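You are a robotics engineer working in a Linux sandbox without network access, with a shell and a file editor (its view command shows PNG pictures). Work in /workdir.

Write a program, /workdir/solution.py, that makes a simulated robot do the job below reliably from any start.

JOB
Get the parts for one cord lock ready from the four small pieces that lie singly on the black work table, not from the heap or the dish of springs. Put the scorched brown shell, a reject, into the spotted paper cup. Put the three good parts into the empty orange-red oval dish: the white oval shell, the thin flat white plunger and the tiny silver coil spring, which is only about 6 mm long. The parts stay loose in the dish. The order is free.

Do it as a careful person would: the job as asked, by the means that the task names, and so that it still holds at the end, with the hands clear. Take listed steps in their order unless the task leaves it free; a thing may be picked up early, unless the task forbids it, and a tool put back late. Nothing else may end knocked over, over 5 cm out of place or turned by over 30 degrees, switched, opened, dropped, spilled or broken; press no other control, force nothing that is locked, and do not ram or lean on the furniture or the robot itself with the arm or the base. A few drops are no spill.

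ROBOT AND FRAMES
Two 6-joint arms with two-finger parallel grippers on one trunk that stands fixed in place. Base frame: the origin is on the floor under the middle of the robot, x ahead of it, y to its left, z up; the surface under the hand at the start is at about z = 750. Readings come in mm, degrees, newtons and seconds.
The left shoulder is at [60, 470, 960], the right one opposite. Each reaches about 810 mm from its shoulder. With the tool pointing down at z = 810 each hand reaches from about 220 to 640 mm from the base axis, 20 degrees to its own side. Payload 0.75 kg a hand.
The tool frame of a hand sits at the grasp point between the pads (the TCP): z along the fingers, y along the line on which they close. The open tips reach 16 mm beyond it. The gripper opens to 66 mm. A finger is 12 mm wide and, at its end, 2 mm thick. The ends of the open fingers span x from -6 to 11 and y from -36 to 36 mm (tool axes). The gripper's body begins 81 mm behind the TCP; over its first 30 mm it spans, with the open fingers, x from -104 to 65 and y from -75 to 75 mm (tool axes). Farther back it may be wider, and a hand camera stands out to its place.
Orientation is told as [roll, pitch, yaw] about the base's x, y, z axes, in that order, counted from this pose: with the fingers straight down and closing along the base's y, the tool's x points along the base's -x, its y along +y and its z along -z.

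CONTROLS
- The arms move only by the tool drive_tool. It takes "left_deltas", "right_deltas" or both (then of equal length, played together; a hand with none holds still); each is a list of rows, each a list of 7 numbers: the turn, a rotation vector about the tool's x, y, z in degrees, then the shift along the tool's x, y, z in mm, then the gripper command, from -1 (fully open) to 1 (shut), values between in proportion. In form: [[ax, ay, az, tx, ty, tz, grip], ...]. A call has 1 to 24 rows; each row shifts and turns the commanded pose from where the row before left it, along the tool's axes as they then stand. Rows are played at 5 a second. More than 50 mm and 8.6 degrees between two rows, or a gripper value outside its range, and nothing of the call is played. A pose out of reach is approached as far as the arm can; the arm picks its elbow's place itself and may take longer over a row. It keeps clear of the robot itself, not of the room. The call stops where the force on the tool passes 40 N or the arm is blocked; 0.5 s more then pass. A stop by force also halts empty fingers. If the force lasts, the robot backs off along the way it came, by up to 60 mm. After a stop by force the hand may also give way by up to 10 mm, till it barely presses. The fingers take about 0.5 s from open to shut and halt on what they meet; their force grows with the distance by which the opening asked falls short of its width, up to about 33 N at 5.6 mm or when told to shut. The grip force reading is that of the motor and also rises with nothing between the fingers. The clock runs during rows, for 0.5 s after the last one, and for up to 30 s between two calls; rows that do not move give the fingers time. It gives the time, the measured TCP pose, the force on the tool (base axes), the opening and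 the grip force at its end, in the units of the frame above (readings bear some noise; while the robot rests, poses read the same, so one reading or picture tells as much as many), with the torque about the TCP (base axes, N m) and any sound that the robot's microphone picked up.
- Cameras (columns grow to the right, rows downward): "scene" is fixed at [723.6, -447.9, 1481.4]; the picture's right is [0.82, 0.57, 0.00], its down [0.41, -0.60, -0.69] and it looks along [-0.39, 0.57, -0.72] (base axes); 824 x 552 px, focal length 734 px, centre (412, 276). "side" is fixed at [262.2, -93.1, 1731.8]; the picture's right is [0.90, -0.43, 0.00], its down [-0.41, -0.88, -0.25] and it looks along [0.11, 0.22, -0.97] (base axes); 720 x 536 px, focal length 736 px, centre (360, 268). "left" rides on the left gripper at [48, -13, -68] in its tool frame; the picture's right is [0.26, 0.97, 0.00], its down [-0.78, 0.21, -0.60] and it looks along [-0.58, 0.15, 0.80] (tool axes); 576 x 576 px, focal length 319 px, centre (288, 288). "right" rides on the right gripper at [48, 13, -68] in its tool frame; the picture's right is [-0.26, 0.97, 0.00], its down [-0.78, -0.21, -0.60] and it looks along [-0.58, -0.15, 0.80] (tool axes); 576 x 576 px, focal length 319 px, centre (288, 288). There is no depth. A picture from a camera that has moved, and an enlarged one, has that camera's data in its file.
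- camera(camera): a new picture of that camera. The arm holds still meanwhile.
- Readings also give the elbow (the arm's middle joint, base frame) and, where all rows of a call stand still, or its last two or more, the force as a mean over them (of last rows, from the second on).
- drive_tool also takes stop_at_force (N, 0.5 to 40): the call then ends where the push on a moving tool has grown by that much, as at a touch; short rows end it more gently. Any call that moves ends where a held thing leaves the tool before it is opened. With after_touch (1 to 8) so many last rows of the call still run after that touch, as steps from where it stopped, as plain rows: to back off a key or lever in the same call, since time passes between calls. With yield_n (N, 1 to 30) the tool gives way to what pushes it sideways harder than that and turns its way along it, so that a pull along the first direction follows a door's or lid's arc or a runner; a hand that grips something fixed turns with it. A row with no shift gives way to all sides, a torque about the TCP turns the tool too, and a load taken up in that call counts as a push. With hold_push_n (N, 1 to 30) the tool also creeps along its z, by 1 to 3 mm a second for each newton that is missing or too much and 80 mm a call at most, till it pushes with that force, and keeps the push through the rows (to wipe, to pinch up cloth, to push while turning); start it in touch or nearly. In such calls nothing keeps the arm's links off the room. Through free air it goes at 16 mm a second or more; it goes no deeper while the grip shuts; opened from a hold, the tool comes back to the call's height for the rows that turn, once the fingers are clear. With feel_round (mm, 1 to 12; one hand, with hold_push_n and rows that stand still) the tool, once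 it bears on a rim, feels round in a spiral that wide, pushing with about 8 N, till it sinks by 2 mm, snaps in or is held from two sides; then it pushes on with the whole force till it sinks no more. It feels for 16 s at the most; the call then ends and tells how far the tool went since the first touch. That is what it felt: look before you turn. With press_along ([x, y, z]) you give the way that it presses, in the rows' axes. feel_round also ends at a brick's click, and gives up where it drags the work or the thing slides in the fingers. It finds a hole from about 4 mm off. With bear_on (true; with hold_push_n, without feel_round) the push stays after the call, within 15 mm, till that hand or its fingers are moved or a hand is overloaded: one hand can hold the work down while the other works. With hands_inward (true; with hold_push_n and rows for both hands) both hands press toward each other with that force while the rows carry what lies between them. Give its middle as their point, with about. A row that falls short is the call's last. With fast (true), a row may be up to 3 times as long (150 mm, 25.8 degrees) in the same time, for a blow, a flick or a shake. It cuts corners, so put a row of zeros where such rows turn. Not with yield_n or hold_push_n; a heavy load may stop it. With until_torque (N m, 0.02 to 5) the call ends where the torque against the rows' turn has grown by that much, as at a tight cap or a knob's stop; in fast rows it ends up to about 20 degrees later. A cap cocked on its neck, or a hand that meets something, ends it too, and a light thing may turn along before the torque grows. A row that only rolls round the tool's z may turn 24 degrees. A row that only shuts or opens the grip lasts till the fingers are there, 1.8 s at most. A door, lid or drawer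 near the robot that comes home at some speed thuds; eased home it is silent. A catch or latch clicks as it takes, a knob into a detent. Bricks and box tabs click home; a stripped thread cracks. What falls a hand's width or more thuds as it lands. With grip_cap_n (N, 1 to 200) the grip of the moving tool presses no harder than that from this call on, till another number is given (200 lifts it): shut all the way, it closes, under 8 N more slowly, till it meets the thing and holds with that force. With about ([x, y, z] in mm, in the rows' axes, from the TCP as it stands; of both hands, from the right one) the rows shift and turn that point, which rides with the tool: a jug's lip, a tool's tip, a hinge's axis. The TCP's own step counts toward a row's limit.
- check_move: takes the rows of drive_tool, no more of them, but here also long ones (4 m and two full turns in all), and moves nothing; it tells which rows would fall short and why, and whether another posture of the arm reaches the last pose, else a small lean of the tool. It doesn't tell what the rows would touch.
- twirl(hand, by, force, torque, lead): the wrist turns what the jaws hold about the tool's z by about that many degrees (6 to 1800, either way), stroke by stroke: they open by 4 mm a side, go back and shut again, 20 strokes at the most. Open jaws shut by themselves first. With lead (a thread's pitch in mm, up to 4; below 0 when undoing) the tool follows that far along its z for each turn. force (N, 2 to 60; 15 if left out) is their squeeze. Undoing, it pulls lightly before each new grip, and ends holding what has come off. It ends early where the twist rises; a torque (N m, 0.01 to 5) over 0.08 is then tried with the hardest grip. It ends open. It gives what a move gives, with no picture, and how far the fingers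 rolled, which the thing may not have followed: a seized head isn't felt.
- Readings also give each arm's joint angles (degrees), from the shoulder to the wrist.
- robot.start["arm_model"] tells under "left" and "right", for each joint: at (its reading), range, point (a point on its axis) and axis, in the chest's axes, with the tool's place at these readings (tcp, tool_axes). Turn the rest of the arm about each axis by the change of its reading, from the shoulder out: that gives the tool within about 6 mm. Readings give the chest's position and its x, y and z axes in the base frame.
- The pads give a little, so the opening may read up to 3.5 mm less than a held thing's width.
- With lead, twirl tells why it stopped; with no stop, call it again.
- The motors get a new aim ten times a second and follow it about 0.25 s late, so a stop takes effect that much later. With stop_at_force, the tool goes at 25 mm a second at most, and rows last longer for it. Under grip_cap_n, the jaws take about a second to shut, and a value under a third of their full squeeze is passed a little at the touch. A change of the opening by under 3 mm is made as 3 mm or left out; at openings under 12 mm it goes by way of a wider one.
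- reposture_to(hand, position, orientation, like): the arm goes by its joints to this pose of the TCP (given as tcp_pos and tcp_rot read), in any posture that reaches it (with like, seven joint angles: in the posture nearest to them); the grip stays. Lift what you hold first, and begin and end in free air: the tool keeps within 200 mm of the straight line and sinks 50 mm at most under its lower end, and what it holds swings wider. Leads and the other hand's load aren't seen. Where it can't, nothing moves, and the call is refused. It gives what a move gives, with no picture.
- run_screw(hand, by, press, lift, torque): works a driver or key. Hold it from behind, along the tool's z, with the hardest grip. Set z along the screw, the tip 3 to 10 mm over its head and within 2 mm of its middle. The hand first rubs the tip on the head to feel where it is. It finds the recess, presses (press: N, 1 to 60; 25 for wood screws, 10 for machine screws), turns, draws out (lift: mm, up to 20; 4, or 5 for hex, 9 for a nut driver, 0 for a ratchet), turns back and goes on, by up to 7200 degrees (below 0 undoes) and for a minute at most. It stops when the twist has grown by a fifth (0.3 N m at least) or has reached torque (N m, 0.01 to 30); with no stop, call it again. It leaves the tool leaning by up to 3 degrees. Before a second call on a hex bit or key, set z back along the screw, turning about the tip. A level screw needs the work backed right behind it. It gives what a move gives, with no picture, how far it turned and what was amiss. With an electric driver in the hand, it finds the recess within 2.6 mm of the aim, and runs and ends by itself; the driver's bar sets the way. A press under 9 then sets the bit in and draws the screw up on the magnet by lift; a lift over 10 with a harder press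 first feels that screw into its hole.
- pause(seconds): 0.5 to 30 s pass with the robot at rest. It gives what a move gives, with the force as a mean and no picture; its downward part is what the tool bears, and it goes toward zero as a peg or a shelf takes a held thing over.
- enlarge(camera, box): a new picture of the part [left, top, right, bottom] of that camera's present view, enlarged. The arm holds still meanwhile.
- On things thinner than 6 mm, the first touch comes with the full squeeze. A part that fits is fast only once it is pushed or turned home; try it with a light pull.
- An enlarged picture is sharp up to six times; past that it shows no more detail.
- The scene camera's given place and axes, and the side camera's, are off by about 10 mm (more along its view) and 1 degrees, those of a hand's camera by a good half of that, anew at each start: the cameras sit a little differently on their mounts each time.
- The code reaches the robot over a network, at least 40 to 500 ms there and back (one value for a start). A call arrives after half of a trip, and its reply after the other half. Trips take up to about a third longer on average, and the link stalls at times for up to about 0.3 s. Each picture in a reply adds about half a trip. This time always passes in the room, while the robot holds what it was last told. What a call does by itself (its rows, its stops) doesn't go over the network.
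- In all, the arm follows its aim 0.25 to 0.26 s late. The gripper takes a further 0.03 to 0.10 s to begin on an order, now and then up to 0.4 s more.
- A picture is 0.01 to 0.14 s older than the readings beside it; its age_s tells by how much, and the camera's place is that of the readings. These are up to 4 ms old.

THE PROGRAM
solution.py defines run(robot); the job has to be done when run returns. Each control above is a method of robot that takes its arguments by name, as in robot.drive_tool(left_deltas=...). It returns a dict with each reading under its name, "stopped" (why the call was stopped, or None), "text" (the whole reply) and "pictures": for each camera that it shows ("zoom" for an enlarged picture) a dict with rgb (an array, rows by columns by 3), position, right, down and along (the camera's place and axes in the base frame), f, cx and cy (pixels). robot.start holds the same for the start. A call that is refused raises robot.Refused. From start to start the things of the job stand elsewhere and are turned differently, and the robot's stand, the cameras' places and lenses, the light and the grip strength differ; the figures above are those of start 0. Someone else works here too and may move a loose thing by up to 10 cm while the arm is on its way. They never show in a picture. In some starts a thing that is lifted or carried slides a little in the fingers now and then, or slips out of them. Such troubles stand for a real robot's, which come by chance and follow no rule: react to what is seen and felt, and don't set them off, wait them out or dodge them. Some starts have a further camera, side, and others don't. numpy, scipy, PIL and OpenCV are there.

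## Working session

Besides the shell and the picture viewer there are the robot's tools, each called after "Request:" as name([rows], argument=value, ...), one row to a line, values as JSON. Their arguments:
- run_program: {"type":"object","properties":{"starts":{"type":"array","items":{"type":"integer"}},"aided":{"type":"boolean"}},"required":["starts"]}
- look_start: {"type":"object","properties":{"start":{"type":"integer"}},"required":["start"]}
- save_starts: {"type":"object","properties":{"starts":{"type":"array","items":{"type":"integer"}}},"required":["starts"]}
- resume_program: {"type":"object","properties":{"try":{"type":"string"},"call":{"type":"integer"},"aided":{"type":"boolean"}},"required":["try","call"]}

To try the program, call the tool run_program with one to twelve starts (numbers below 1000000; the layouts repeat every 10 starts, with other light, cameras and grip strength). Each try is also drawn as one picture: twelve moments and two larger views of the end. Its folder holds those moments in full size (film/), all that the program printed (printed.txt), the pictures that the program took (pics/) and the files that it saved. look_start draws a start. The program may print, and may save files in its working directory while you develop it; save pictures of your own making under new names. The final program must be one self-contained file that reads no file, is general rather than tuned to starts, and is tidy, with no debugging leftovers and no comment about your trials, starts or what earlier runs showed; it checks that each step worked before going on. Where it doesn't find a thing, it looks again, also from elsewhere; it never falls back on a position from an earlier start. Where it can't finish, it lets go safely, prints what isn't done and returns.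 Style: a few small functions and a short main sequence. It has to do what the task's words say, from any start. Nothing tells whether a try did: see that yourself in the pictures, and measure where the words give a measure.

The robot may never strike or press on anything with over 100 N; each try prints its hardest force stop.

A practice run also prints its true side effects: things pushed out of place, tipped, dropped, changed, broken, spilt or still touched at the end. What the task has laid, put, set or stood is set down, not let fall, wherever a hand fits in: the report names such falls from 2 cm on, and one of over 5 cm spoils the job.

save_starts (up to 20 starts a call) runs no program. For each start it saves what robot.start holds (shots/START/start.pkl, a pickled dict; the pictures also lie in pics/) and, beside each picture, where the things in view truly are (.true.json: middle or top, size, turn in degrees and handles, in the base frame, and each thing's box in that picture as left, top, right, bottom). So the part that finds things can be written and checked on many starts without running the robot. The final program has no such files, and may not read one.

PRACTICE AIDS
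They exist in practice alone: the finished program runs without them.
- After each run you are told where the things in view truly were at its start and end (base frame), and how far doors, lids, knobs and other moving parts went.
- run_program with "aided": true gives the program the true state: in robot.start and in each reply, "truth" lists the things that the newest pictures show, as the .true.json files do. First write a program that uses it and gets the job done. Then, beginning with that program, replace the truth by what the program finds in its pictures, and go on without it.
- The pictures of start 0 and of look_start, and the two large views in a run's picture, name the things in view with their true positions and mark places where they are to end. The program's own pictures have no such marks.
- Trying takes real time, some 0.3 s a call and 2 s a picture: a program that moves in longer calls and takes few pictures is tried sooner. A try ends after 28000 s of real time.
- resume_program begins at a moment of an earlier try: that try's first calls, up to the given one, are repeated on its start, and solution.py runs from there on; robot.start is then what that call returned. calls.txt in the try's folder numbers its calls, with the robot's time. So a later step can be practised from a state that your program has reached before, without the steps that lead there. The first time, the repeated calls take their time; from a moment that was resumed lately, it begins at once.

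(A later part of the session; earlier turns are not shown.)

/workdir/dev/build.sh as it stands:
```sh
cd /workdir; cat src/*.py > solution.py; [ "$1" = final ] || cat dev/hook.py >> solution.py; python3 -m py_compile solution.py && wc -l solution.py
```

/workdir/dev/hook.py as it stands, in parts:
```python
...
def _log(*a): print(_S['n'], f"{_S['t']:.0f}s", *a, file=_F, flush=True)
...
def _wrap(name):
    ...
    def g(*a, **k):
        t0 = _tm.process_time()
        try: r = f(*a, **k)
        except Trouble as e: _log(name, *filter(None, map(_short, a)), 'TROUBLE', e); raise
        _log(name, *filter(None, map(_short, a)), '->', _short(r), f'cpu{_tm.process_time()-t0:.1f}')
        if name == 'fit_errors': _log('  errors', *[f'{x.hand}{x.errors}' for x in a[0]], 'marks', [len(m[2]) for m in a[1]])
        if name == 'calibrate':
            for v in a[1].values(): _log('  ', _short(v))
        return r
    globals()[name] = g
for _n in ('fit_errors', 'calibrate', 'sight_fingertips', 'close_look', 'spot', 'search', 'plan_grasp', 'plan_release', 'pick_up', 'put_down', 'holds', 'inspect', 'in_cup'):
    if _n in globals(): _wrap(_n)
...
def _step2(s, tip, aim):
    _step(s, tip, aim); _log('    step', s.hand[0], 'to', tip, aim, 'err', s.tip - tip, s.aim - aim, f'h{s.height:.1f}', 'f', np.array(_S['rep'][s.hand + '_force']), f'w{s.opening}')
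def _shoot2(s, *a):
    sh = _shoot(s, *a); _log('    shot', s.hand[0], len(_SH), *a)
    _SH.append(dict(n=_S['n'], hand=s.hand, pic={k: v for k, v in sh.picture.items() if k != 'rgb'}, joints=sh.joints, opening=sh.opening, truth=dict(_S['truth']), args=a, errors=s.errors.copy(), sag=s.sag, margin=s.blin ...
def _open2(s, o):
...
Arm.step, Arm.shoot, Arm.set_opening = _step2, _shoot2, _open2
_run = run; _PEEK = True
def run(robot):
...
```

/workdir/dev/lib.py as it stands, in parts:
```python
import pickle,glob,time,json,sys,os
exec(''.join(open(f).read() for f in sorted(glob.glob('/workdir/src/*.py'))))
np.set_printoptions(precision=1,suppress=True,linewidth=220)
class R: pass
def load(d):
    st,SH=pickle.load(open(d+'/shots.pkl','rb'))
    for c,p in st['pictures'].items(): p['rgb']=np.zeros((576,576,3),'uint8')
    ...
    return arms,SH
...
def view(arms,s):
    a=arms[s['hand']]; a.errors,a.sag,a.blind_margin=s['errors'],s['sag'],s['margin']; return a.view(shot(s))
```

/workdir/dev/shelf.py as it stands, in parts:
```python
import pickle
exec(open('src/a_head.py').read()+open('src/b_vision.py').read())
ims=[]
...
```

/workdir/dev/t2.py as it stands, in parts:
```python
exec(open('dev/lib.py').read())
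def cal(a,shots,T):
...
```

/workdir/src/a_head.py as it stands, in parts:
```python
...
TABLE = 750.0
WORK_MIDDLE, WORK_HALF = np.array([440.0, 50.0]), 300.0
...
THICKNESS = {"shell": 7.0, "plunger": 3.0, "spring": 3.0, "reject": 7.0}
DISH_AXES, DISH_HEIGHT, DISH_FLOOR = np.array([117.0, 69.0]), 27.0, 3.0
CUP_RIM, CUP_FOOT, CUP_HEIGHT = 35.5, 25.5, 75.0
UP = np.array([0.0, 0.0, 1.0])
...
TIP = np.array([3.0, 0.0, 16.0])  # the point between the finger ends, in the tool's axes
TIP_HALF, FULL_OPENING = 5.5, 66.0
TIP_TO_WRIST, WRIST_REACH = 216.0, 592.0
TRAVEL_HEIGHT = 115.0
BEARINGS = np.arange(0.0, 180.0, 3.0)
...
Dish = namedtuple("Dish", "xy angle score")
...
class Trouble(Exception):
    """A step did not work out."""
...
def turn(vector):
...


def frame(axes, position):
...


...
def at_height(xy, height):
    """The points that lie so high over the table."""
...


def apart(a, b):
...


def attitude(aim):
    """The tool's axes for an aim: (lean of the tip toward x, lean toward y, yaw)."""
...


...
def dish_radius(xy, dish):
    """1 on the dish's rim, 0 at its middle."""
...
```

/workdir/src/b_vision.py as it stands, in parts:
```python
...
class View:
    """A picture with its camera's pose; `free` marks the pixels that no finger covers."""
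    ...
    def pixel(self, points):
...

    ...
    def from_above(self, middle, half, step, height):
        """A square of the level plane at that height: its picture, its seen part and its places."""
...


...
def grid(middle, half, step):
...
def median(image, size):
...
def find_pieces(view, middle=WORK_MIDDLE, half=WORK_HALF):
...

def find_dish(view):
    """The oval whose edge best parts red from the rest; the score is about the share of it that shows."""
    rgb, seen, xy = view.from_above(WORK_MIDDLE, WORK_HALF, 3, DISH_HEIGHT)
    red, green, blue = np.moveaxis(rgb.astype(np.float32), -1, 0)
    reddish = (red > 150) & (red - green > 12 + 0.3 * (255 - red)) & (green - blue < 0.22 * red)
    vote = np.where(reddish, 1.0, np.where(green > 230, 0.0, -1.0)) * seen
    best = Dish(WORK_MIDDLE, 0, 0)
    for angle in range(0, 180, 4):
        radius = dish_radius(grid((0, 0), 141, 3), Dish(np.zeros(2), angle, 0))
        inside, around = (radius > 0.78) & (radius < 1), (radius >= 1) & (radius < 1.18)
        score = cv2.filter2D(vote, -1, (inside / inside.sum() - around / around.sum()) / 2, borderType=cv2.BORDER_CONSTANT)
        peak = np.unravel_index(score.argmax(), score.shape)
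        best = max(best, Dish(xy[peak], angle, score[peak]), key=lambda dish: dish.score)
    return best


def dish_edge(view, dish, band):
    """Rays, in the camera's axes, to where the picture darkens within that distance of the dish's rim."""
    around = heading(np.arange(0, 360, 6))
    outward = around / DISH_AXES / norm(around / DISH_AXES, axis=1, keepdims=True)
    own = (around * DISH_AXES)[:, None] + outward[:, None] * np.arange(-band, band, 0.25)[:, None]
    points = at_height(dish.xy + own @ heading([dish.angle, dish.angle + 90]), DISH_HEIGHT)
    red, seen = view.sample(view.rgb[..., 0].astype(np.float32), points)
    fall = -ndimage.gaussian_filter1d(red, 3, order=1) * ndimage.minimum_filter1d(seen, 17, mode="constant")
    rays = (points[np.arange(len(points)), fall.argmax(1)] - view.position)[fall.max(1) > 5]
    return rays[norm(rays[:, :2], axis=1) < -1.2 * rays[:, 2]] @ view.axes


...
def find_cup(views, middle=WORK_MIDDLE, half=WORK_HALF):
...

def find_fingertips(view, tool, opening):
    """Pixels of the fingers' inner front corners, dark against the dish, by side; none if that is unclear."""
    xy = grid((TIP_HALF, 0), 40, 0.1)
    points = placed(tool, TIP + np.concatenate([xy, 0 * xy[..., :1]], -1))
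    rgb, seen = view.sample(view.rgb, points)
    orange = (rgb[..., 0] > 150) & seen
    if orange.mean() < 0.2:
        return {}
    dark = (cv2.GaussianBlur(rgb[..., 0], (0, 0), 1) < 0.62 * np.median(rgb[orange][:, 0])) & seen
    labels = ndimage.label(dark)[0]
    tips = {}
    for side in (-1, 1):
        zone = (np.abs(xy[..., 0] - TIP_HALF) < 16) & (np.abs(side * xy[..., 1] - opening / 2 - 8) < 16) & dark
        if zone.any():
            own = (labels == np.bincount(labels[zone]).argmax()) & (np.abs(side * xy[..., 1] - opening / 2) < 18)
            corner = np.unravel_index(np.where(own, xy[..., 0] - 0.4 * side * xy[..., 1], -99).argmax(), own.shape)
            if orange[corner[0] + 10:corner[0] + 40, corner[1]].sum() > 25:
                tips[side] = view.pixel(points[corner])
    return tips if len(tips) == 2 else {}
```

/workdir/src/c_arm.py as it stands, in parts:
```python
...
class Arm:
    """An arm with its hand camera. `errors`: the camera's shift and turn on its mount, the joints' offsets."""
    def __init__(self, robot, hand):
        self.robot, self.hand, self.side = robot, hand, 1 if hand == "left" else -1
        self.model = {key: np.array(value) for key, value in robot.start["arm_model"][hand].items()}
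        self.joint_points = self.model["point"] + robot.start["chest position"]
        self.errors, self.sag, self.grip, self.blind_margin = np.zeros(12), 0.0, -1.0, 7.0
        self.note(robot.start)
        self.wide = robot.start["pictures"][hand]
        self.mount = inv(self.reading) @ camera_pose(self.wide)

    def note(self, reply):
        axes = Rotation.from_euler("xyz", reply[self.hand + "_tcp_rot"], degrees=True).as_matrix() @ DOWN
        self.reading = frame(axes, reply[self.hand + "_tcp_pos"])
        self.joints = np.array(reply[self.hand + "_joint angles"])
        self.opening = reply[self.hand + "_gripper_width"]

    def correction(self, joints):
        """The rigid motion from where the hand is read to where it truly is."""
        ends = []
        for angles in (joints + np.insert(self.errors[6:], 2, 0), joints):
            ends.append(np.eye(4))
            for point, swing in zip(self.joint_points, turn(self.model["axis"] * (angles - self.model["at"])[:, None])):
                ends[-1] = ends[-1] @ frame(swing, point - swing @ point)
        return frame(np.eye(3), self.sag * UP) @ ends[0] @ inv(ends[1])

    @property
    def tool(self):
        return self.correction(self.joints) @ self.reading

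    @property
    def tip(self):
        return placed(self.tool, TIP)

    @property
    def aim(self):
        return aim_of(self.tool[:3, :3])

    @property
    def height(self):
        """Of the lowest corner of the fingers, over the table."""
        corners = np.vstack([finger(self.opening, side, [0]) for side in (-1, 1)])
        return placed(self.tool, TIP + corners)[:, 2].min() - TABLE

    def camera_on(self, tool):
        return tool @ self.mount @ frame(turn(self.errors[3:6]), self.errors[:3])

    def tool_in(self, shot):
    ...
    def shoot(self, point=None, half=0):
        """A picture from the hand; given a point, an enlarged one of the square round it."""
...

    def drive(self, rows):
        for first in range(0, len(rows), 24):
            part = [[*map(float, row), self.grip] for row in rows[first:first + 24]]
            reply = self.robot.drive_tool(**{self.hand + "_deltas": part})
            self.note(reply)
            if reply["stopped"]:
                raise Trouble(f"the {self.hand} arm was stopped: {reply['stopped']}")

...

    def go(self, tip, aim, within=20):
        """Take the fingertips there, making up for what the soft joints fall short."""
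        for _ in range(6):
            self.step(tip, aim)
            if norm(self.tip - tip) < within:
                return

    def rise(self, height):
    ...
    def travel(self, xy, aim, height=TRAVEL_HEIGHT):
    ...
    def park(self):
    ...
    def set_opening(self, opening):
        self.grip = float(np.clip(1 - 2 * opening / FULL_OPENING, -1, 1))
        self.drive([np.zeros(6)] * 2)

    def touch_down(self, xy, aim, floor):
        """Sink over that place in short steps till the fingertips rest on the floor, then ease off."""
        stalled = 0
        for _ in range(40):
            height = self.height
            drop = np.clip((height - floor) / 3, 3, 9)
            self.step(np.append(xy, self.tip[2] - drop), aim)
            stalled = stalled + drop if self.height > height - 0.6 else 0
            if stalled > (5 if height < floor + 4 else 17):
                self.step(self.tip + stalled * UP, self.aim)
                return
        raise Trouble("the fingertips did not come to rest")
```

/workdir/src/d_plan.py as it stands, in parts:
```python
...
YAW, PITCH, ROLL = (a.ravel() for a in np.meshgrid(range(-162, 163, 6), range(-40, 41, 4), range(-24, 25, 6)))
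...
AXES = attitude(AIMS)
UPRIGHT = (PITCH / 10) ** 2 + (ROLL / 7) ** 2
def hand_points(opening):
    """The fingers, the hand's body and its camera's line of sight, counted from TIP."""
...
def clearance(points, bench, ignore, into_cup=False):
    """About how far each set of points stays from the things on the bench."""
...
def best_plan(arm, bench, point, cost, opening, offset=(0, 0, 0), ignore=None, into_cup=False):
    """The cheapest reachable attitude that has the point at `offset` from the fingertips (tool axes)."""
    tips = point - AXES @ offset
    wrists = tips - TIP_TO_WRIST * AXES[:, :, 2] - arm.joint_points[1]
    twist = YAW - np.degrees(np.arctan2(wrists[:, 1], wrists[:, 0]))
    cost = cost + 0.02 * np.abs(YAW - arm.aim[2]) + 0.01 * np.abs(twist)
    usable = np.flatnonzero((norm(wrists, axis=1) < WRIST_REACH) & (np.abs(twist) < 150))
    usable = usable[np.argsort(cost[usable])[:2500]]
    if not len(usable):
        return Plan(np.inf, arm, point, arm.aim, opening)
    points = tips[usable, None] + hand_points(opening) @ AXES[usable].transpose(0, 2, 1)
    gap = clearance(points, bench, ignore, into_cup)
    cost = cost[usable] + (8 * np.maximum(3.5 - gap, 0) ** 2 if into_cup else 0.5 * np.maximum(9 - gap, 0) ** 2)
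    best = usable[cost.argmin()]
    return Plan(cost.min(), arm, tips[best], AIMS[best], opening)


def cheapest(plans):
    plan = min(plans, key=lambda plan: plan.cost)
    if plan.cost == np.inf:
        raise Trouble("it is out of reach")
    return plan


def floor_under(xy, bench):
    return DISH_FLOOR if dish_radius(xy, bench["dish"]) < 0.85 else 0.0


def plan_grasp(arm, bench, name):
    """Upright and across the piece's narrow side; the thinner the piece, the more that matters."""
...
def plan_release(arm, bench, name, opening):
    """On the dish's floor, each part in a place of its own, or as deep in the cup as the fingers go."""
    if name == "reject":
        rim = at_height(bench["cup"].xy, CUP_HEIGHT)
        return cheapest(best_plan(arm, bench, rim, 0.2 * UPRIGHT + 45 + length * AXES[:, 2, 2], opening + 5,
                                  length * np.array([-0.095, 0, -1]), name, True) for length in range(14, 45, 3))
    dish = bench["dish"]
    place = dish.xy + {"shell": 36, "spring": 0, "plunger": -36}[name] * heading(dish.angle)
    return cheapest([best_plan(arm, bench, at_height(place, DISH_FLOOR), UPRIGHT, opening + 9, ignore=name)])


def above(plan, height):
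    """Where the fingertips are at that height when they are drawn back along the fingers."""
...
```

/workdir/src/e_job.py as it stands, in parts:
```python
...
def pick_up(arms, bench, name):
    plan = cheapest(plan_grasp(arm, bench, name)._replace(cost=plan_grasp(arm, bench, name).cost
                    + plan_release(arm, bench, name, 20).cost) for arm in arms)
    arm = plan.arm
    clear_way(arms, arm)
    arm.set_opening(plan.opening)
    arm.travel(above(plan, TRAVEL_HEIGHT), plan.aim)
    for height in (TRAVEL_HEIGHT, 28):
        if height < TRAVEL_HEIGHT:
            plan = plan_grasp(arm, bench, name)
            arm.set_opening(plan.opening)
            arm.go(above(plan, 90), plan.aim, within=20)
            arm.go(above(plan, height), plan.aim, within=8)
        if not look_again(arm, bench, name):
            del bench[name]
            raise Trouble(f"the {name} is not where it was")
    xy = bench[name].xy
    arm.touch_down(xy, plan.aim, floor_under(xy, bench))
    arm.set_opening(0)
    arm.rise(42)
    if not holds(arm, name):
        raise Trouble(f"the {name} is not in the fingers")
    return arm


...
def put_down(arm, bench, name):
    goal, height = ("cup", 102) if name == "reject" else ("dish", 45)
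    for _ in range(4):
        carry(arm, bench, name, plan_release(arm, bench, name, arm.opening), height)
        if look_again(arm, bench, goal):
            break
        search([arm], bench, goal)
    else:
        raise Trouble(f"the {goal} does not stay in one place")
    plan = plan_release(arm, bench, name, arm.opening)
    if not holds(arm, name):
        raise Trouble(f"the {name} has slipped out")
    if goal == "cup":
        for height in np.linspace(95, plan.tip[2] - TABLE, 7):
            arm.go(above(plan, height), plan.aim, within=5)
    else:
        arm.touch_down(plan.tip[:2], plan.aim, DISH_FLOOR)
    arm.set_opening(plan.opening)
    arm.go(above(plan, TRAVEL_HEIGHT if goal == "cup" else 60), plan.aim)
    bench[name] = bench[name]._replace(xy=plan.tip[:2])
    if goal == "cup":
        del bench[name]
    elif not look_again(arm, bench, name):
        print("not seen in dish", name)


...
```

View /workdir/pics/v.png

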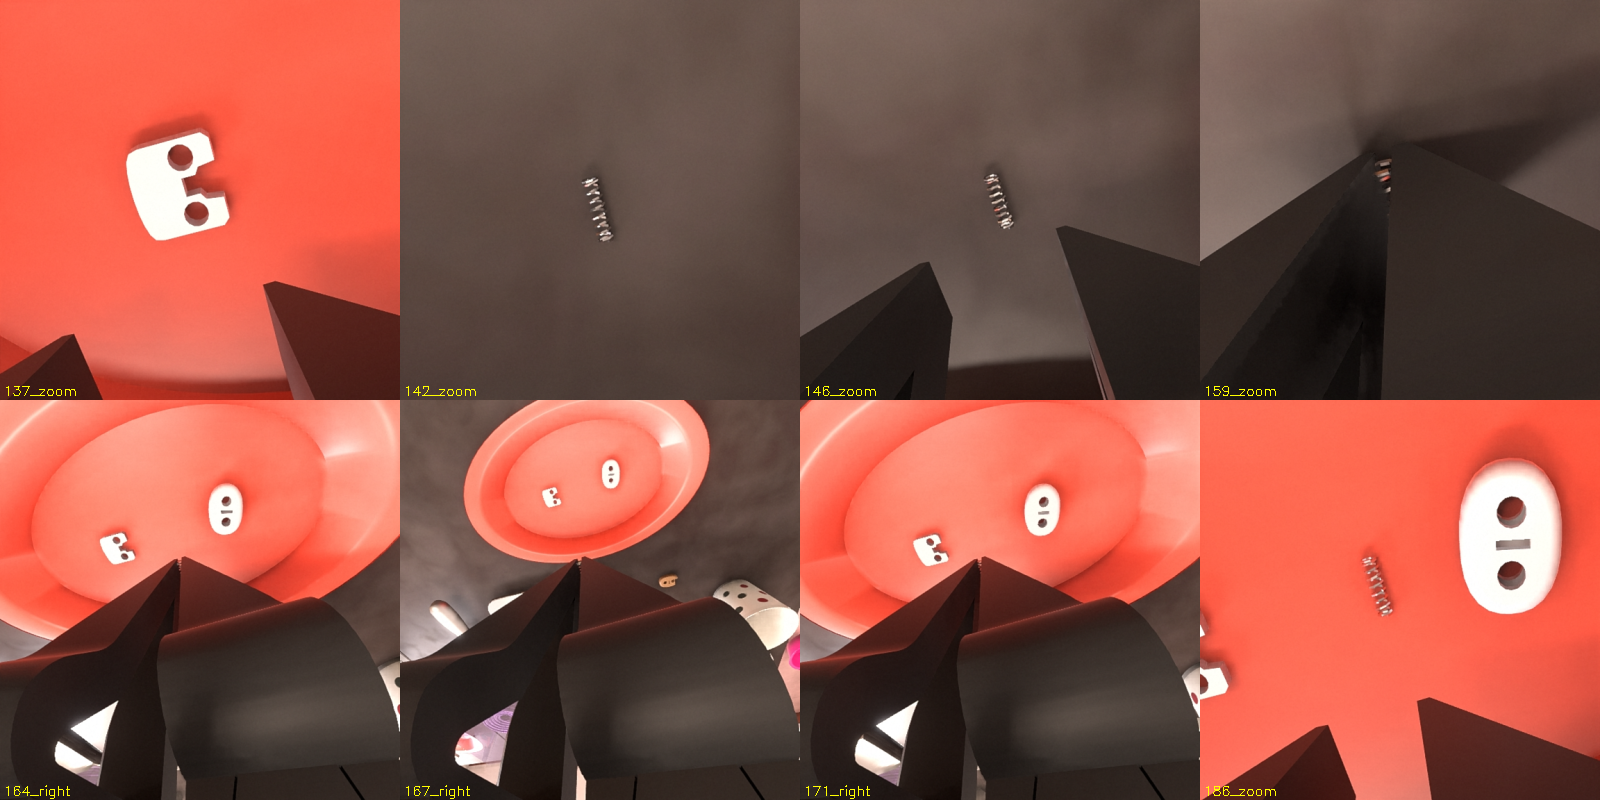

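```bash
cd /workdir && python3 - <<'E'
s=open('src/b_vision.py').read()
a=s.index('def find_dish'); b=s.index('def dish_edge')
s=s[:a]+'''def find_dish(view):
    """The oval whose edge best parts red from the rest; the score is about the share of it that shows."""
    rgb, seen, xy = view.from_above(WORK_MIDDLE, WORK_HALF, 3, DISH_HEIGHT)
    red, green, blue = np.moveaxis(rgb.astype(np.float32), -1, 0)
    reddish = (red > 150) & (red - green > 12 + 0.3 * (255 - red)) & (green - blue < 0.22 * red)
    fits_inside, fits_around = np.where(reddish, 1.0, -2.0 * (green < 225)) * seen, np.where(reddish, -2.0, 1.0) * seen
    best = Dish(WORK_MIDDLE, 0, 0)
    for angle in range(0, 180, 4):
        radius = dish_radius(grid((0, 0), 141, 3), Dish(np.zeros(2), angle, 0))
        bands = (radius > 0.72) & (radius < 0.97), (radius > 1.03) & (radius < 1.2)
        score = sum(cv2.filter2D(fits, -1, band / band.sum() / 2, borderType=cv2.BORDER_CONSTANT)
                    for fits, band in zip((fits_inside, fits_around), bands))
        peak = np.unravel_index(score.argmax(), score.shape)
        best = max(best, Dish(xy[peak], angle, score[peak]), key=lambda dish: dish.score)
    return best


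'''+s[b:]
s=s.replace('''def find_fingertips''','''def brown_in_cup(view, cup):
    rgb, seen, xy = view.from_above(cup.xy, CUP_FOOT + 4, 0.5, 8)
    floor = seen & (apart(xy, cup.xy) < CUP_FOOT + 4)
    warmth = (rgb[floor][:, 0] - 1.0 * rgb[floor][:, 2]) / (rgb[floor][:, 0] + 20.0)
    return floor.any() and (warmth > np.median(warmth) + 0.16).sum() * 0.5 ** 2 > 60


def find_fingertips''')
open('src/b_vision.py','w').write(s)

s=open('src/c_arm.py').read()
s=s.replace("self.errors, self.sag, self.grip, self.blind_margin = np.zeros(12), 0.0, -1.0, 7.0","self.errors, self.shift, self.grip, self.blind_margin = np.zeros(12), np.zeros(3), -1.0, 7.0")
s=s.replace("frame(np.eye(3), self.sag * UP)","frame(np.eye(3), self.shift)")
s=s.replace('''        self.opening = reply[self.hand + "_gripper_width"]
''','''        self.opening = reply[self.hand + "_gripper_width"]
        self.force, self.torque = np.array(reply[self.hand + "_force"]), np.array(reply[self.hand + "_ft_torque"])
''')
s=s.replace('''    def camera_on(self, tool):''','''    @property
    def lift_axis(self):
        """The axis of the shoulder joint that lifts the arm."""
        return turn(self.model["axis"][0] * (self.joints[0] - self.model["at"][0])) @ -self.model["axis"][1]

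    @property
    def push(self):
        """The upward force on the hand that the shoulder feels, with its own friction, in newtons."""
        lever = self.reading[:3, 3] - self.shoulder
        return self.lift_axis @ (np.cross(lever, self.force) + 1000 * self.torque) / norm(lever[:2])

    def camera_on(self, tool):''')
s=s.replace('''        self.errors, self.shift''','''        self.shoulder = self.joint_points[1]
        self.errors, self.shift''')
a=s.index('    def drive(self'); b=s.index('    def go(self')
s=s[:a]+'''    def drive(self, poses):
        """Shift the commanded pose as the tool would shift through these poses."""
        steps = [inv(a) @ b for a, b in zip(poses, poses[1:])]
        rows = [[*Rotation.from_matrix(s[:3, :3]).as_rotvec(degrees=True), *s[:3, 3], self.grip] for s in steps]
        for first in range(0, len(rows), 24):
            reply = self.robot.drive_tool(**{self.hand + "_deltas": np.array(rows[first:first + 24]).tolist()})
            self.note(reply)
            if reply["stopped"]:
                raise Trouble(f"the {self.hand} arm was stopped: {reply['stopped']}")

    def step(self, tip, aim):
        """Command the whole way from the present pose to that one, in a straight line."""
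        way, swing = tip - self.tip, aim - self.aim
        shares = np.linspace(0, 1, int(max(norm(way) / 28, norm(swing) / 6)) + 2)[:, None]
        axes = self.reading[:3, :3] @ self.tool[:3, :3].T @ attitude(self.aim + shares * swing)
        self.drive([frame(a, p - a @ TIP) for a, p in zip(axes, shares * way)])

'''+s[b:]
s=s.replace("self.drive([np.zeros(6)] * 2)","self.drive([self.reading] * 3)")
a=s.index('    def touch_down')
s=s[:a]+'''    def touch_down(self, xy, aim, floor):
        """Sink over that place in short steps till the hand comes to rest on something."""
        stalled = 0
        for _ in range(40):
            height = self.height
            drop = np.clip((height - floor) / 3, 3, 9)
            self.step(np.append(xy, self.tip[2] - drop), aim)
            stalled = stalled + drop if self.height > height - 0.6 else 0
            if stalled > (5 if height < floor + 4 else 17):
                return
        raise Trouble("the fingertips did not come to rest")

    def lift_off(self):
        """Raise the shoulder alone till its friction gives; else the other joints would drag the fingers."""
        resting = self.height
        for _ in range(14):
            swing = turn(0.4 * self.lift_axis)
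            self.drive([self.reading, frame(swing, self.shoulder - swing @ self.shoulder) @ self.reading])
            if self.height > resting + 1:
                return


'''
open('src/c_arm.py','w').write(s)

s=open('src/d_plan.py').read()
s=s.replace("arm.joint_points[1]","arm.shoulder")
a=s.index('def cheapest'); b=s.index('def floor_under')
s=s[:a]+'''def cheapest(plans):
    return min(plans, key=lambda plan: plan.cost)


def reachable(plan):
    if plan.cost == np.inf:
        raise Trouble("the place is out of reach")
    return plan


'''+s[b:]
s=s.replace("return cheapest([best_plan(arm, bench, at_height(place, DISH_FLOOR), UPRIGHT, opening + 9, ignore=name)])","return best_plan(arm, bench, at_height(place, DISH_FLOOR), UPRIGHT, opening + 9, ignore=name)")
open('src/d_plan.py','w').write(s)

s=open('dev/hook.py').read()
s=s.replace("sag=s.sag","shift=s.shift.copy()").replace("f'w{s.opening}')","f'w{s.opening} push{s.push:.1f}')")
s=s.replace("""_log('  errors', *[f'{x.hand}{x.errors}' for x in a[0]], 'marks', [len(m[2]) for m in a[1]])""","""_log('  errors', a[0].errors)""")
s=s.replace("'inspect', 'in_cup')","'inspect', 'brown_in_cup', 'put_back', 'is_in_place')")
s=s.replace("_run = run; _PEEK = True","""_lift = Arm.lift_off
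def _lift2(s):
    t = s.tip; n = _S['n']; _lift(s); _log('    lift', s.tip - t, _S['n'] - n, f'push{s.push:.1f}')
Arm.lift_off = _lift2
_run = run; _PEEK = False""")
open('dev/hook.py','w').write(s)
s=open('dev/lib.py').read()
s=s.replace("a.errors,a.sag,a.blind_margin=s['errors'],s['sag'],s['margin']","a.errors,a.shift,a.blind_margin=s['errors'],s.get('shift',np.zeros(3)),s['margin']")
open('dev/lib.py','w').write(s)
E
cat > src/e_look.py <<'E'
# ---------------------------------------------------------------- looking round

LIKELY_ERRORS = np.array([5, 5, 10, 0.6, 0.6, 0.6, 0.8, 0.6, 0.6, 2.5, 2, 4])
SURVEY = (  # for the left arm: x and y of the place looked at, its distance from the fingertips, the yaw
    (290, 130, 190, 0), (400, 40, 180, 50), (510, 130, 200, -20), (440, 0, 170, -50),
    (380, 30, 160, -110), (285, -20, 160, -10))


def clear_way(arms, arm):
    for other in arms:
        if other is not arm:
            other.park()


def hover(arm, point, offset, cost=UPRIGHT):
    """Hold the hand high, with the point at that offset from the fingertips (tool axes)."""
    low = np.maximum(TABLE + 100 - (point - AXES @ offset)[:, 2], 0)
    plan = reachable(best_plan(arm, {}, point, cost + low, arm.opening, offset))
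    arm.travel(plan.tip, plan.aim, plan.tip[2] - TABLE)


def survey(arm):
    for x, y, distance, yaw in SURVEY:
        hover(arm, at_height((x, arm.side * y), 0), (0, 0, distance), UPRIGHT + np.abs(YAW - arm.side * yaw))
        yield arm.shoot()


def fit_errors(arm, dish, shots, band, fingertips=None):
    """Choose the arm's errors so that all shots agree on the dish's rim and on the fingertips."""
    edges = [(shot, dish_edge(arm.view(shot), dish, band)) for shot in shots]

    def off_rim(x):
        arm.errors, oval, off = x[:12], Dish(x[12:14], x[14], 0), []
        for shot, rays in edges:
            pose = arm.camera_on(arm.tool_in(shot))
            rays = rays @ pose[:3, :3].T
            points = pose[:3, 3] + rays * (TABLE + DISH_HEIGHT - pose[2, 3]) / rays[:, 2:]
            off.append(apart(points, oval.xy) * (1 - 1 / dish_radius(points, oval)))
        return np.concatenate(off)

    def misfit(x):
        off = [np.arcsinh(off_rim(x) * 8 / band) / 2, x[:12] / LIKELY_ERRORS]
        if fingertips:
            shot, found = fingertips
            view = View(shot.picture, arm.camera_on(np.eye(4)))
            off += [view.pixel(TIP + [TIP_HALF, side * shot.opening / 2, 0]) - found[side] for side in found]
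        return np.concatenate(off)

    x = least_squares(misfit, [*arm.errors, *dish.xy, dish.angle], ftol=1e-4, max_nfev=30).x
    return Dish(x[12:14], x[14], (np.abs(off_rim(x)) < 1.5).sum() / 60 / len(shots))


def sight_fingertips(arm, dish):
    """Picture the fingertips with the dish behind them."""
    arm.set_opening(30)
    hover(arm, at_height(dish.xy, DISH_FLOOR), (-52, 15 * arm.side, 115))
    shot = arm.shoot(arm.tip, 30)
    tool = arm.tool_in(shot)
    return shot, find_fingertips(View(shot.picture, arm.camera_on(tool)), tool, shot.opening)


def calibrate(arm):
    """Survey the table and learn the arm's errors from it; gives the dish and the shots."""
    for _ in range(3):
        arm.errors = np.zeros(12)
        arm.set_opening(FULL_OPENING)
        shots = list(survey(arm))
        dish = max((find_dish(arm.view(shot)) for shot in shots), key=lambda dish: dish.score)
        for band in (45, 15, 5):
            dish = fit_errors(arm, dish, shots, band)
        if dish.score > 0.25:
            shot, found = sight_fingertips(arm, dish)
            if found:
                arm.blind_margin = 1.2
                return fit_errors(arm, dish, shots, 5, (shot, found)), shots
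    raise Trouble(f"the {arm.hand} hand's camera cannot make out the dish or its own fingers")


def take_stock(arms):
    """Calibrate both arms to one frame; gives the bench: each thing as last seen, by its name."""
    bench, views = {}, []
    for arm in arms:
        clear_way(arms, arm)
        dish, shots = calibrate(arm)
        if "dish" in bench and apart(dish.xy, bench["dish"].xy) < 25:
            arm.shift[:2] = bench["dish"].xy - dish.xy
        bench["dish"] = dish._replace(xy=dish.xy + arm.shift[:2])
        views += [arm.view(shot) for shot in shots]
    pieces = [piece for view in views for piece in find_pieces(view)]
    for name in {piece.name for piece in pieces}:
        same = [piece for piece in pieces[::-1] if piece.name == name]
        bench[name] = max(same, key=lambda p: sum(q.strength for q in same if apart(p.xy, q.xy) < 12))
    bench["cup"] = find_cup(views[-len(SURVEY):])
    return bench


def close_look(arm, name, xy, half=32):
    """That piece as an enlarged picture shows it near that place, or None."""
    view = arm.view(arm.shoot(at_height(xy, 2), half))
    return min((p for p in find_pieces(view, xy, 1.3 * half) if p.name == name),
               key=lambda p: apart(p.xy, xy), default=None)


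def spot(arm, view, name):
    """That thing as this view shows it, or None."""
    if name == "dish":
        dish = find_dish(view)
        return dish if dish.score > 0.25 else None
    if name == "cup":
        cup = find_cup([view])
        return cup if cup.score > 0.7 else None
    likely = sorted((p for p in find_pieces(view) if p.name == name), key=lambda p: -p.strength)
    return next(filter(None, (close_look(arm, name, p.xy) for p in likely[:3])), None)


def search(arms, bench, name):
    """Look for a thing from above where the hand is, then from all round the table."""
    for arm in sorted(arms, key=lambda arm: abs(arm.tip[1])):
        clear_way(arms, arm)
        arm.rise(170)
        for shot in chain([arm.shoot()], survey(arm)):
            thing = spot(arm, arm.view(shot), name)
            if thing:
                bench[name] = thing
                return
    raise Trouble(f"the {name} is nowhere to be seen")


def look_again(arm, bench, name):
    """Note where a thing is now; True if it is still about where it was."""
    before = bench[name]
    now = close_look(arm, name, before.xy) if name in THICKNESS else spot(arm, arm.view(arm.shoot()), name)
    if now:
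        bench[name] = now
    return bool(now) and apart(now.xy, before.xy) < 12


E
rm src/e_job.py; cat > src/f_job.py <<'E'
# ---------------------------------------------------------------- the job

def in_dish(bench, name):
    return name in bench and dish_radius(bench[name].xy, bench["dish"]) < 0.9


def holds(arm):
    return arm.grip == 1 and arm.opening > 1


def reach_for(arms, bench, name):
    """Bring the better placed hand down round the piece; gives the plan that it followed."""
    arm = min(arms, key=lambda arm: plan_grasp(arm, bench, name).cost + plan_release(arm, bench, name, 17).cost)
    plan = reachable(plan_grasp(arm, bench, name))
    clear_way(arms, arm)
    arm.set_opening(plan.opening)
    arm.travel(above(plan, TRAVEL_HEIGHT), plan.aim)
    view = arm.view(arm.shoot())
    bench.update({other: spot(arm, view, other) or bench[other] for other in ("dish", "cup")})
    if look_again(arm, bench, name):
        plan = reachable(plan_grasp(arm, bench, name))
        arm.set_opening(plan.opening)
        arm.go(above(plan, 100), plan.aim)
        arm.go(above(plan, 28), plan.aim, within=8)
        if look_again(arm, bench, name):
            arm.touch_down(bench[name].xy, plan.aim, floor_under(bench[name].xy, bench))
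            return plan
    del bench[name]
    raise Trouble(f"the {name} is not where it was")


def take(arm, name):
    arm.set_opening(0)
    arm.lift_off()
    arm.rise(CARRY_HEIGHT)
    if not holds(arm):
        raise Trouble(f"the {name} is not in the fingers")


def carry(arm, bench, name, plan, height):
    """Go over the plan's place at that height, or higher if something stands in the way."""
    shares = np.linspace(0, 1, 20)[:, None]
    tips = arm.tip + shares * (above(plan, height) - arm.tip)
    axes = attitude(arm.aim + shares * (plan.aim - arm.aim))
    swept = at_height(tips, height)[:, None] + hand_points(arm.opening) @ axes.transpose(0, 2, 1)
    if clearance(swept, bench, name).min() < 10:
        height = max(height, OVER_CUP)
    arm.travel(above(plan, height), plan.aim, height)


def bring_over(arm, bench, name, goal, height):
    """Carry the piece over its goal and see that this is still there; gives the plan for the release."""
    for _ in range(4):
        carry(arm, bench, name, reachable(plan_release(arm, bench, name, arm.opening)), height)
        if look_again(arm, bench, goal):
            return reachable(plan_release(arm, bench, name, arm.opening))
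        search([arm], bench, goal)
    raise Trouble(f"the {goal} does not stay in one place")


def set_down(arm, bench, plan):
    arm.touch_down(plan.tip[:2], plan.aim, floor_under(plan.tip, bench))
    arm.lift_off()
    arm.set_opening(plan.opening)
    arm.go(above(plan, 60), plan.aim)


def put_in_dish(arm, bench, name):
    plan = bring_over(arm, bench, name, "dish", CARRY_HEIGHT)
    set_down(arm, bench, plan)
    bench[name] = close_look(arm, name, plan.tip[:2])
    if not bench[name]:
        del bench[name]
        raise Trouble(f"the {name} does not show in the dish")


def put_in_cup(arm, bench, name):
    plan = bring_over(arm, bench, name, "cup", OVER_CUP)
    for height in np.linspace(OVER_CUP - 8, plan.tip[2] - TABLE, 7):
        arm.go(above(plan, height), plan.aim, within=4)
    arm.set_opening(plan.opening)
    arm.lift_off()
    arm.go(above(plan, TRAVEL_HEIGHT), plan.aim)
    del bench[name]


def move(arms, bench, name):
    """Take a piece to where it belongs; if that fails while it is held, lay it back."""
    grasp = reach_for(arms, bench, name)
    arm = grasp.arm
    try:
        take(arm, name)
        (put_in_cup if name == "reject" else put_in_dish)(arm, bench, name)
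    finally:
        if holds(arm):
            carry(arm, bench, name, grasp, CARRY_HEIGHT)
            set_down(arm, bench, grasp)
        arm.set_opening(FULL_OPENING)


def reject_in_cup(arms, bench):
    """Look down into the cup as steeply as a hand can."""
    arm = min(arms, key=lambda arm: apart(arm.shoulder, bench["cup"].xy))
    clear_way(arms, arm)
    offset = np.array([-25, 0, 135])
    sight = AXES @ (offset + TIP - arm.mount[:3, 3])
    hover(arm, at_height(bench["cup"].xy, 0), offset, 60 * norm(sight[:, :2], axis=1) / norm(sight[0]) + 0.2 * UPRIGHT)
    view = arm.view(arm.shoot())
    bench["cup"] = spot(arm, view, "cup") or bench["cup"]
    return brown_in_cup(view, bench["cup"])


def settle(arms, bench, name):
    """Work on one piece till it is seen in its place; False if that does not come about."""
    for _ in range(6):
        try:
            if name not in bench:
                if name == "reject" and reject_in_cup(arms, bench):
                    return True
                search(arms, bench, name)
            if name != "reject" and in_dish(bench, name):
                return True
            move(arms, bench, name)
        except Trouble as trouble:
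            print(f"With the {name}: {trouble}.")
    return False


def run(robot):
    arms, undone = [Arm(robot, "right"), Arm(robot, "left")], list(THICKNESS)
    try:
        bench = take_stock(arms)
        undone = [name for name in undone if not settle(arms, bench, name)]
    except (Trouble, robot.Refused) as trouble:
        print(f"Giving up: {trouble}.")
    for arm in arms:
        arm.park()
    print("Not in place: " + ", ".join(undone) if undone else "All four pieces are in place.")
E
sed -i 's/^TRAVEL_HEIGHT = 115.0/CARRY_HEIGHT, OVER_CUP, TRAVEL_HEIGHT = 44.0, 102.0, 115.0/' src/a_head.py; sed -i "s/'pick_up', 'put_down', 'holds'/'take_stock', 'reach_for', 'take', 'put_in_cup', 'put_in_dish', 'settle'/; s/if name == 'calibrate':/if name == 'take_stock':/; s/for v in a\[1\].values()/for v in r.values()/" dev/hook.py; sh dev/build.sh
```

```text
878 solution.py
```

Request:
run_program(starts=[0,2,9], aided=true)

```text
start 0: the program ran to its end; ended at 831 s after 768 calls; force stops 3, the hardest at 53 N; side effects: none; picture: runs/007_start0/film.png
truly, at the start (base frame, mm): scorched reject shell middle [550.0, 30.0, 754.0], turned 90.0 degrees; spotted paper cup middle [600.0, 116.0, 788.0], turned -15.0 degrees; cord lock shell middle [370.0, 120.0, 754.0], turned 180.0 degrees; orange dish middle [426.0, -56.0, 763.0], turned -89.0 degrees; cord lock plunger middle [290.0, -110.0, 752.0], turned 0.0 degrees; bench scale tare button middle [534.0, -185.0, 769.0], slid to -0.0 (shut 0.0, open 2.0); bench scale middle [620.0, -130.0, 759.0], turned -90.0 degrees; parts scoop middle [598.0, -262.0, 771.0], turned 180.0 degrees
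truly, at the end (base frame, mm): scorched reject shell middle [549.0, 36.0, 754.0], turned 66.0 degrees; spotted paper cup middle [600.0, 116.0, 788.0], turned -15.0 degrees; cord lock shell middle [428.0, -9.0, 758.0], turned -174.0 degrees; orange dish middle [429.0, -45.0, 763.0], turned -89.0 degrees; cord lock plunger middle [430.0, -84.0, 756.0], turned 5.0 degrees; spring stock bag middle [572.0, -445.0, 761.0]; shell stock bag middle [569.0, -552.0, 766.0]; bench scale tare button middle [534.0, -185.0, 769.0], slid to -0.0 (shut 0.0, open 2.0); parts scoop middle [598.0, -262.0, 771.0], turned 180.0 degrees; plastic tub middle [605.0, -650.0, 793.0], turned 90.0 degrees
truly, parts that move: bench scale tare button slides from 0 (shut) to 2 (open) mm: -0 at the start, -0 to -0 on the way, -0 at the end; work lamp switch slides from 0 (shut) to 2 (open) mm: -0 at the start, -0 to -0 on the way, -0 at the end
With the shell: the left arm was stopped: stopped in row 1 (left hand): the force on the tool passed its limit at 40 N (the readings are from after the stop); the commanded pose is now the measured one.
With the plunger: the right arm was stopped: stopped in row 1 (right hand): the force on the tool passed its limit at 53 N (the readings are from after the stop); the commanded pose is now the measured one.
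With the plunger: the right arm was stopped: stopped in row 1 (right hand): the force on the tool passed its limit at 48 N (the readings are from after the stop); the commanded pose is now the measured one.
With the reject: the cup is nowhere to be seen.
With the reject: the cup is nowhere to be seen.
With the reject: the cup is nowhere to be seen.
With the reject: the cup is nowhere to be seen.
With the reject: the cup is nowhere to be seen.
With the reject: the cup is nowhere to be seen.
Not in place: reject

start 2: the program ran to its end; ended at 760 s after 656 calls; force stops 5, the hardest at 46 N; side effects: none; picture: runs/007_start2/film.png
truly, at the start (base frame, mm): scorched reject shell middle [500.0, 130.0, 754.0], turned 90.0 degrees; spotted paper cup middle [429.0, 149.0, 788.0], turned -114.0 degrees; cord lock shell middle [320.0, 220.0, 754.0], turned 180.0 degrees; orange dish middle [327.0, -42.0, 763.0], turned 91.0 degrees; cord lock plunger middle [240.0, -10.0, 752.0], turned 0.0 degrees; bench scale tare button middle [484.0, -85.0, 769.0], slid to -0.0 (shut 0.0, open 2.0); bench scale middle [570.0, -30.0, 759.0], turned -90.0 degrees; parts scoop middle [548.0, -162.0, 771.0], turned 180.0 degrees; work lamp middle [730.0, 111.0, 978.0], turned 0.0 degrees; spring stock bag middle [522.0, -345.0, 761.0]
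truly, at the end (base frame, mm): scorched reject shell middle [425.0, 154.0, 758.0], turned 92.0 degrees; spotted paper cup middle [429.0, 149.0, 788.0], turned -113.0 degrees; cord lock shell middle [337.0, 213.0, 754.0], turned -178.0 degrees; orange dish middle [329.0, -41.0, 763.0], turned 91.0 degrees; cord lock plunger middle [335.0, -79.0, 756.0], turned -16.0 degrees; shell stock bag middle [519.0, -452.0, 766.0]; spring stock bag middle [522.0, -345.0, 761.0]; plastic tub middle [555.0, -550.0, 793.0], turned 90.0 degrees; lid middle [280.0, -750.0, 809.0], turned 90.0 degrees; lidded box middle [280.0, -750.0, 780.0], turned 90.0 degrees; clear cup middle [655.0, -365.0, 785.0], turned 90.0 degrees; cord lock plunger middle [630.0, -526.0, 752.0], turned 50.0 degrees; parts scoop middle [548.0, -162.0, 771.0], turned 180.0 degrees; bench scale tare button middle [484.0, -85.0, 769.0], slid to -0.0 (shut 0.0, open 2.0)
truly, parts that move: bench scale tare button slides from 0 (shut) to 2 (open) mm: -0 at the start, -0 to -0 on the way, -0 at the end; work lamp switch slides from 0 (shut) to 2 (open) mm: -0 at the start, -0 to -0 on the way, -0 at the end
With the shell: the dish does not stay in one place.
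With the shell: the left arm was stopped: stopped in row 1 (left hand): the force on the tool passed its limit at 40 N (the readings are from after the stop); the commanded pose is now the measured one.
With the shell: the dish does not stay in one place.
With the shell: the dish does not stay in one place.
With the shell: the left arm was stopped: stopped in row 1 (left hand): the force on the tool passed its limit at 46 N (the readings are from after the stop); the commanded pose is now the measured one.
With the shell: the left arm was stopped: stopped in row 1 (left hand): the force on the tool passed its limit at 40 N (the readings are from after the stop); the commanded pose is now the measured one.
With the spring: the left arm was stopped: stopped in row 1 (left hand): the force on the tool passed its limit at 40 N (the readings are from after the stop); the commanded pose is now the measured one.
With the spring: the left arm was stopped: stopped in row 1 (left hand): the force on the tool passed its limit at 40 N (the readings are from after the stop); the commanded pose is now the measured one.
Not in place: shell

start 9: the program ran to its end; ended at 972 s after 886 calls; force stops 6, the hardest at 51 N; side effects: none; picture: runs/007_start9/film.png
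truly, at the start (base frame, mm): scorched reject shell middle [550.0, 30.0, 754.0], turned 90.0 degrees; spotted paper cup middle [617.0, 42.0, 788.0], turned -177.0 degrees; cord lock shell middle [370.0, 120.0, 754.0], turned 180.0 degrees; orange dish middle [430.0, -70.0, 763.0], turned 90.0 degrees; cord lock plunger middle [290.0, -110.0, 752.0], turned 0.0 degrees; bench scale tare button middle [534.0, -185.0, 769.0], slid to -0.0 (shut 0.0, open 2.0); bench scale middle [620.0, -130.0, 759.0], turned -90.0 degrees; parts scoop middle [598.0, -262.0, 771.0], turned 180.0 degrees
truly, at the end (base frame, mm): scorched reject shell middle [551.0, 29.0, 754.0], turned 93.0 degrees; spotted paper cup middle [617.0, 42.0, 788.0], turned -177.0 degrees; cord lock shell middle [428.0, -30.0, 758.0], turned 172.0 degrees; orange dish middle [430.0, -65.0, 763.0], turned 90.0 degrees; cord lock plunger middle [303.0, -98.0, 752.0], turned -1.0 degrees; spring stock bag middle [572.0, -445.0, 761.0]; shell stock bag middle [569.0, -552.0, 766.0]; bench scale tare button middle [534.0, -185.0, 769.0], slid to -0.0 (shut 0.0, open 2.0); parts scoop middle [598.0, -262.0, 771.0], turned 180.0 degrees; plastic tub middle [605.0, -650.0, 793.0], turned 90.0 degrees
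truly, parts that move: bench scale tare button slides from 0 (shut) to 2 (open) mm: -0 at the start, -0 to -0 on the way, -0 at the end; work lamp switch slides from 0 (shut) to 2 (open) mm: -0 at the start, -0 to -0 on the way, -0 at the end
With the plunger: the right arm was stopped: stopped in row 1 (right hand): the force on the tool passed its limit at 51 N (the readings are from after the stop); the commanded pose is now the measured one.
With the plunger: the right arm was stopped: stopped in row 1 (right hand): the force on the tool passed its limit at 43 N (the readings are from after the stop); the commanded pose is now the measured one.
With the plunger: the right arm was stopped: stopped in row 1 (right hand): the force on the tool passed its limit at 43 N (the readings are from after the stop); the commanded pose is now the measured one.
With the plunger: the right arm was stopped: stopped in row 1 (right hand): the force on the tool passed its limit at 46 N (the readings are from after the stop); the commanded pose is now the measured one.
With the plunger: the right arm was stopped: stopped in row 1 (right hand): the force on the tool passed its limit at 43 N (the readings are from after the stop); the commanded pose is now the measured one.
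With the plunger: the right arm was stopped: stopped in row 1 (right hand): the force on the tool passed its limit at 48 N (the readings are from after the stop); the commanded pose is now the measured one.
With the spring: the spring is not where it was.
With the reject: the cup does not stay in one place.
With the reject: the cup does not stay in one place.
With the reject: the cup does not stay in one place.
With the reject: the cup does not stay in one place.
With the reject: the cup does not stay in one place.
With the reject: the cup does not stay in one place.
Not in place: plunger, reject
```

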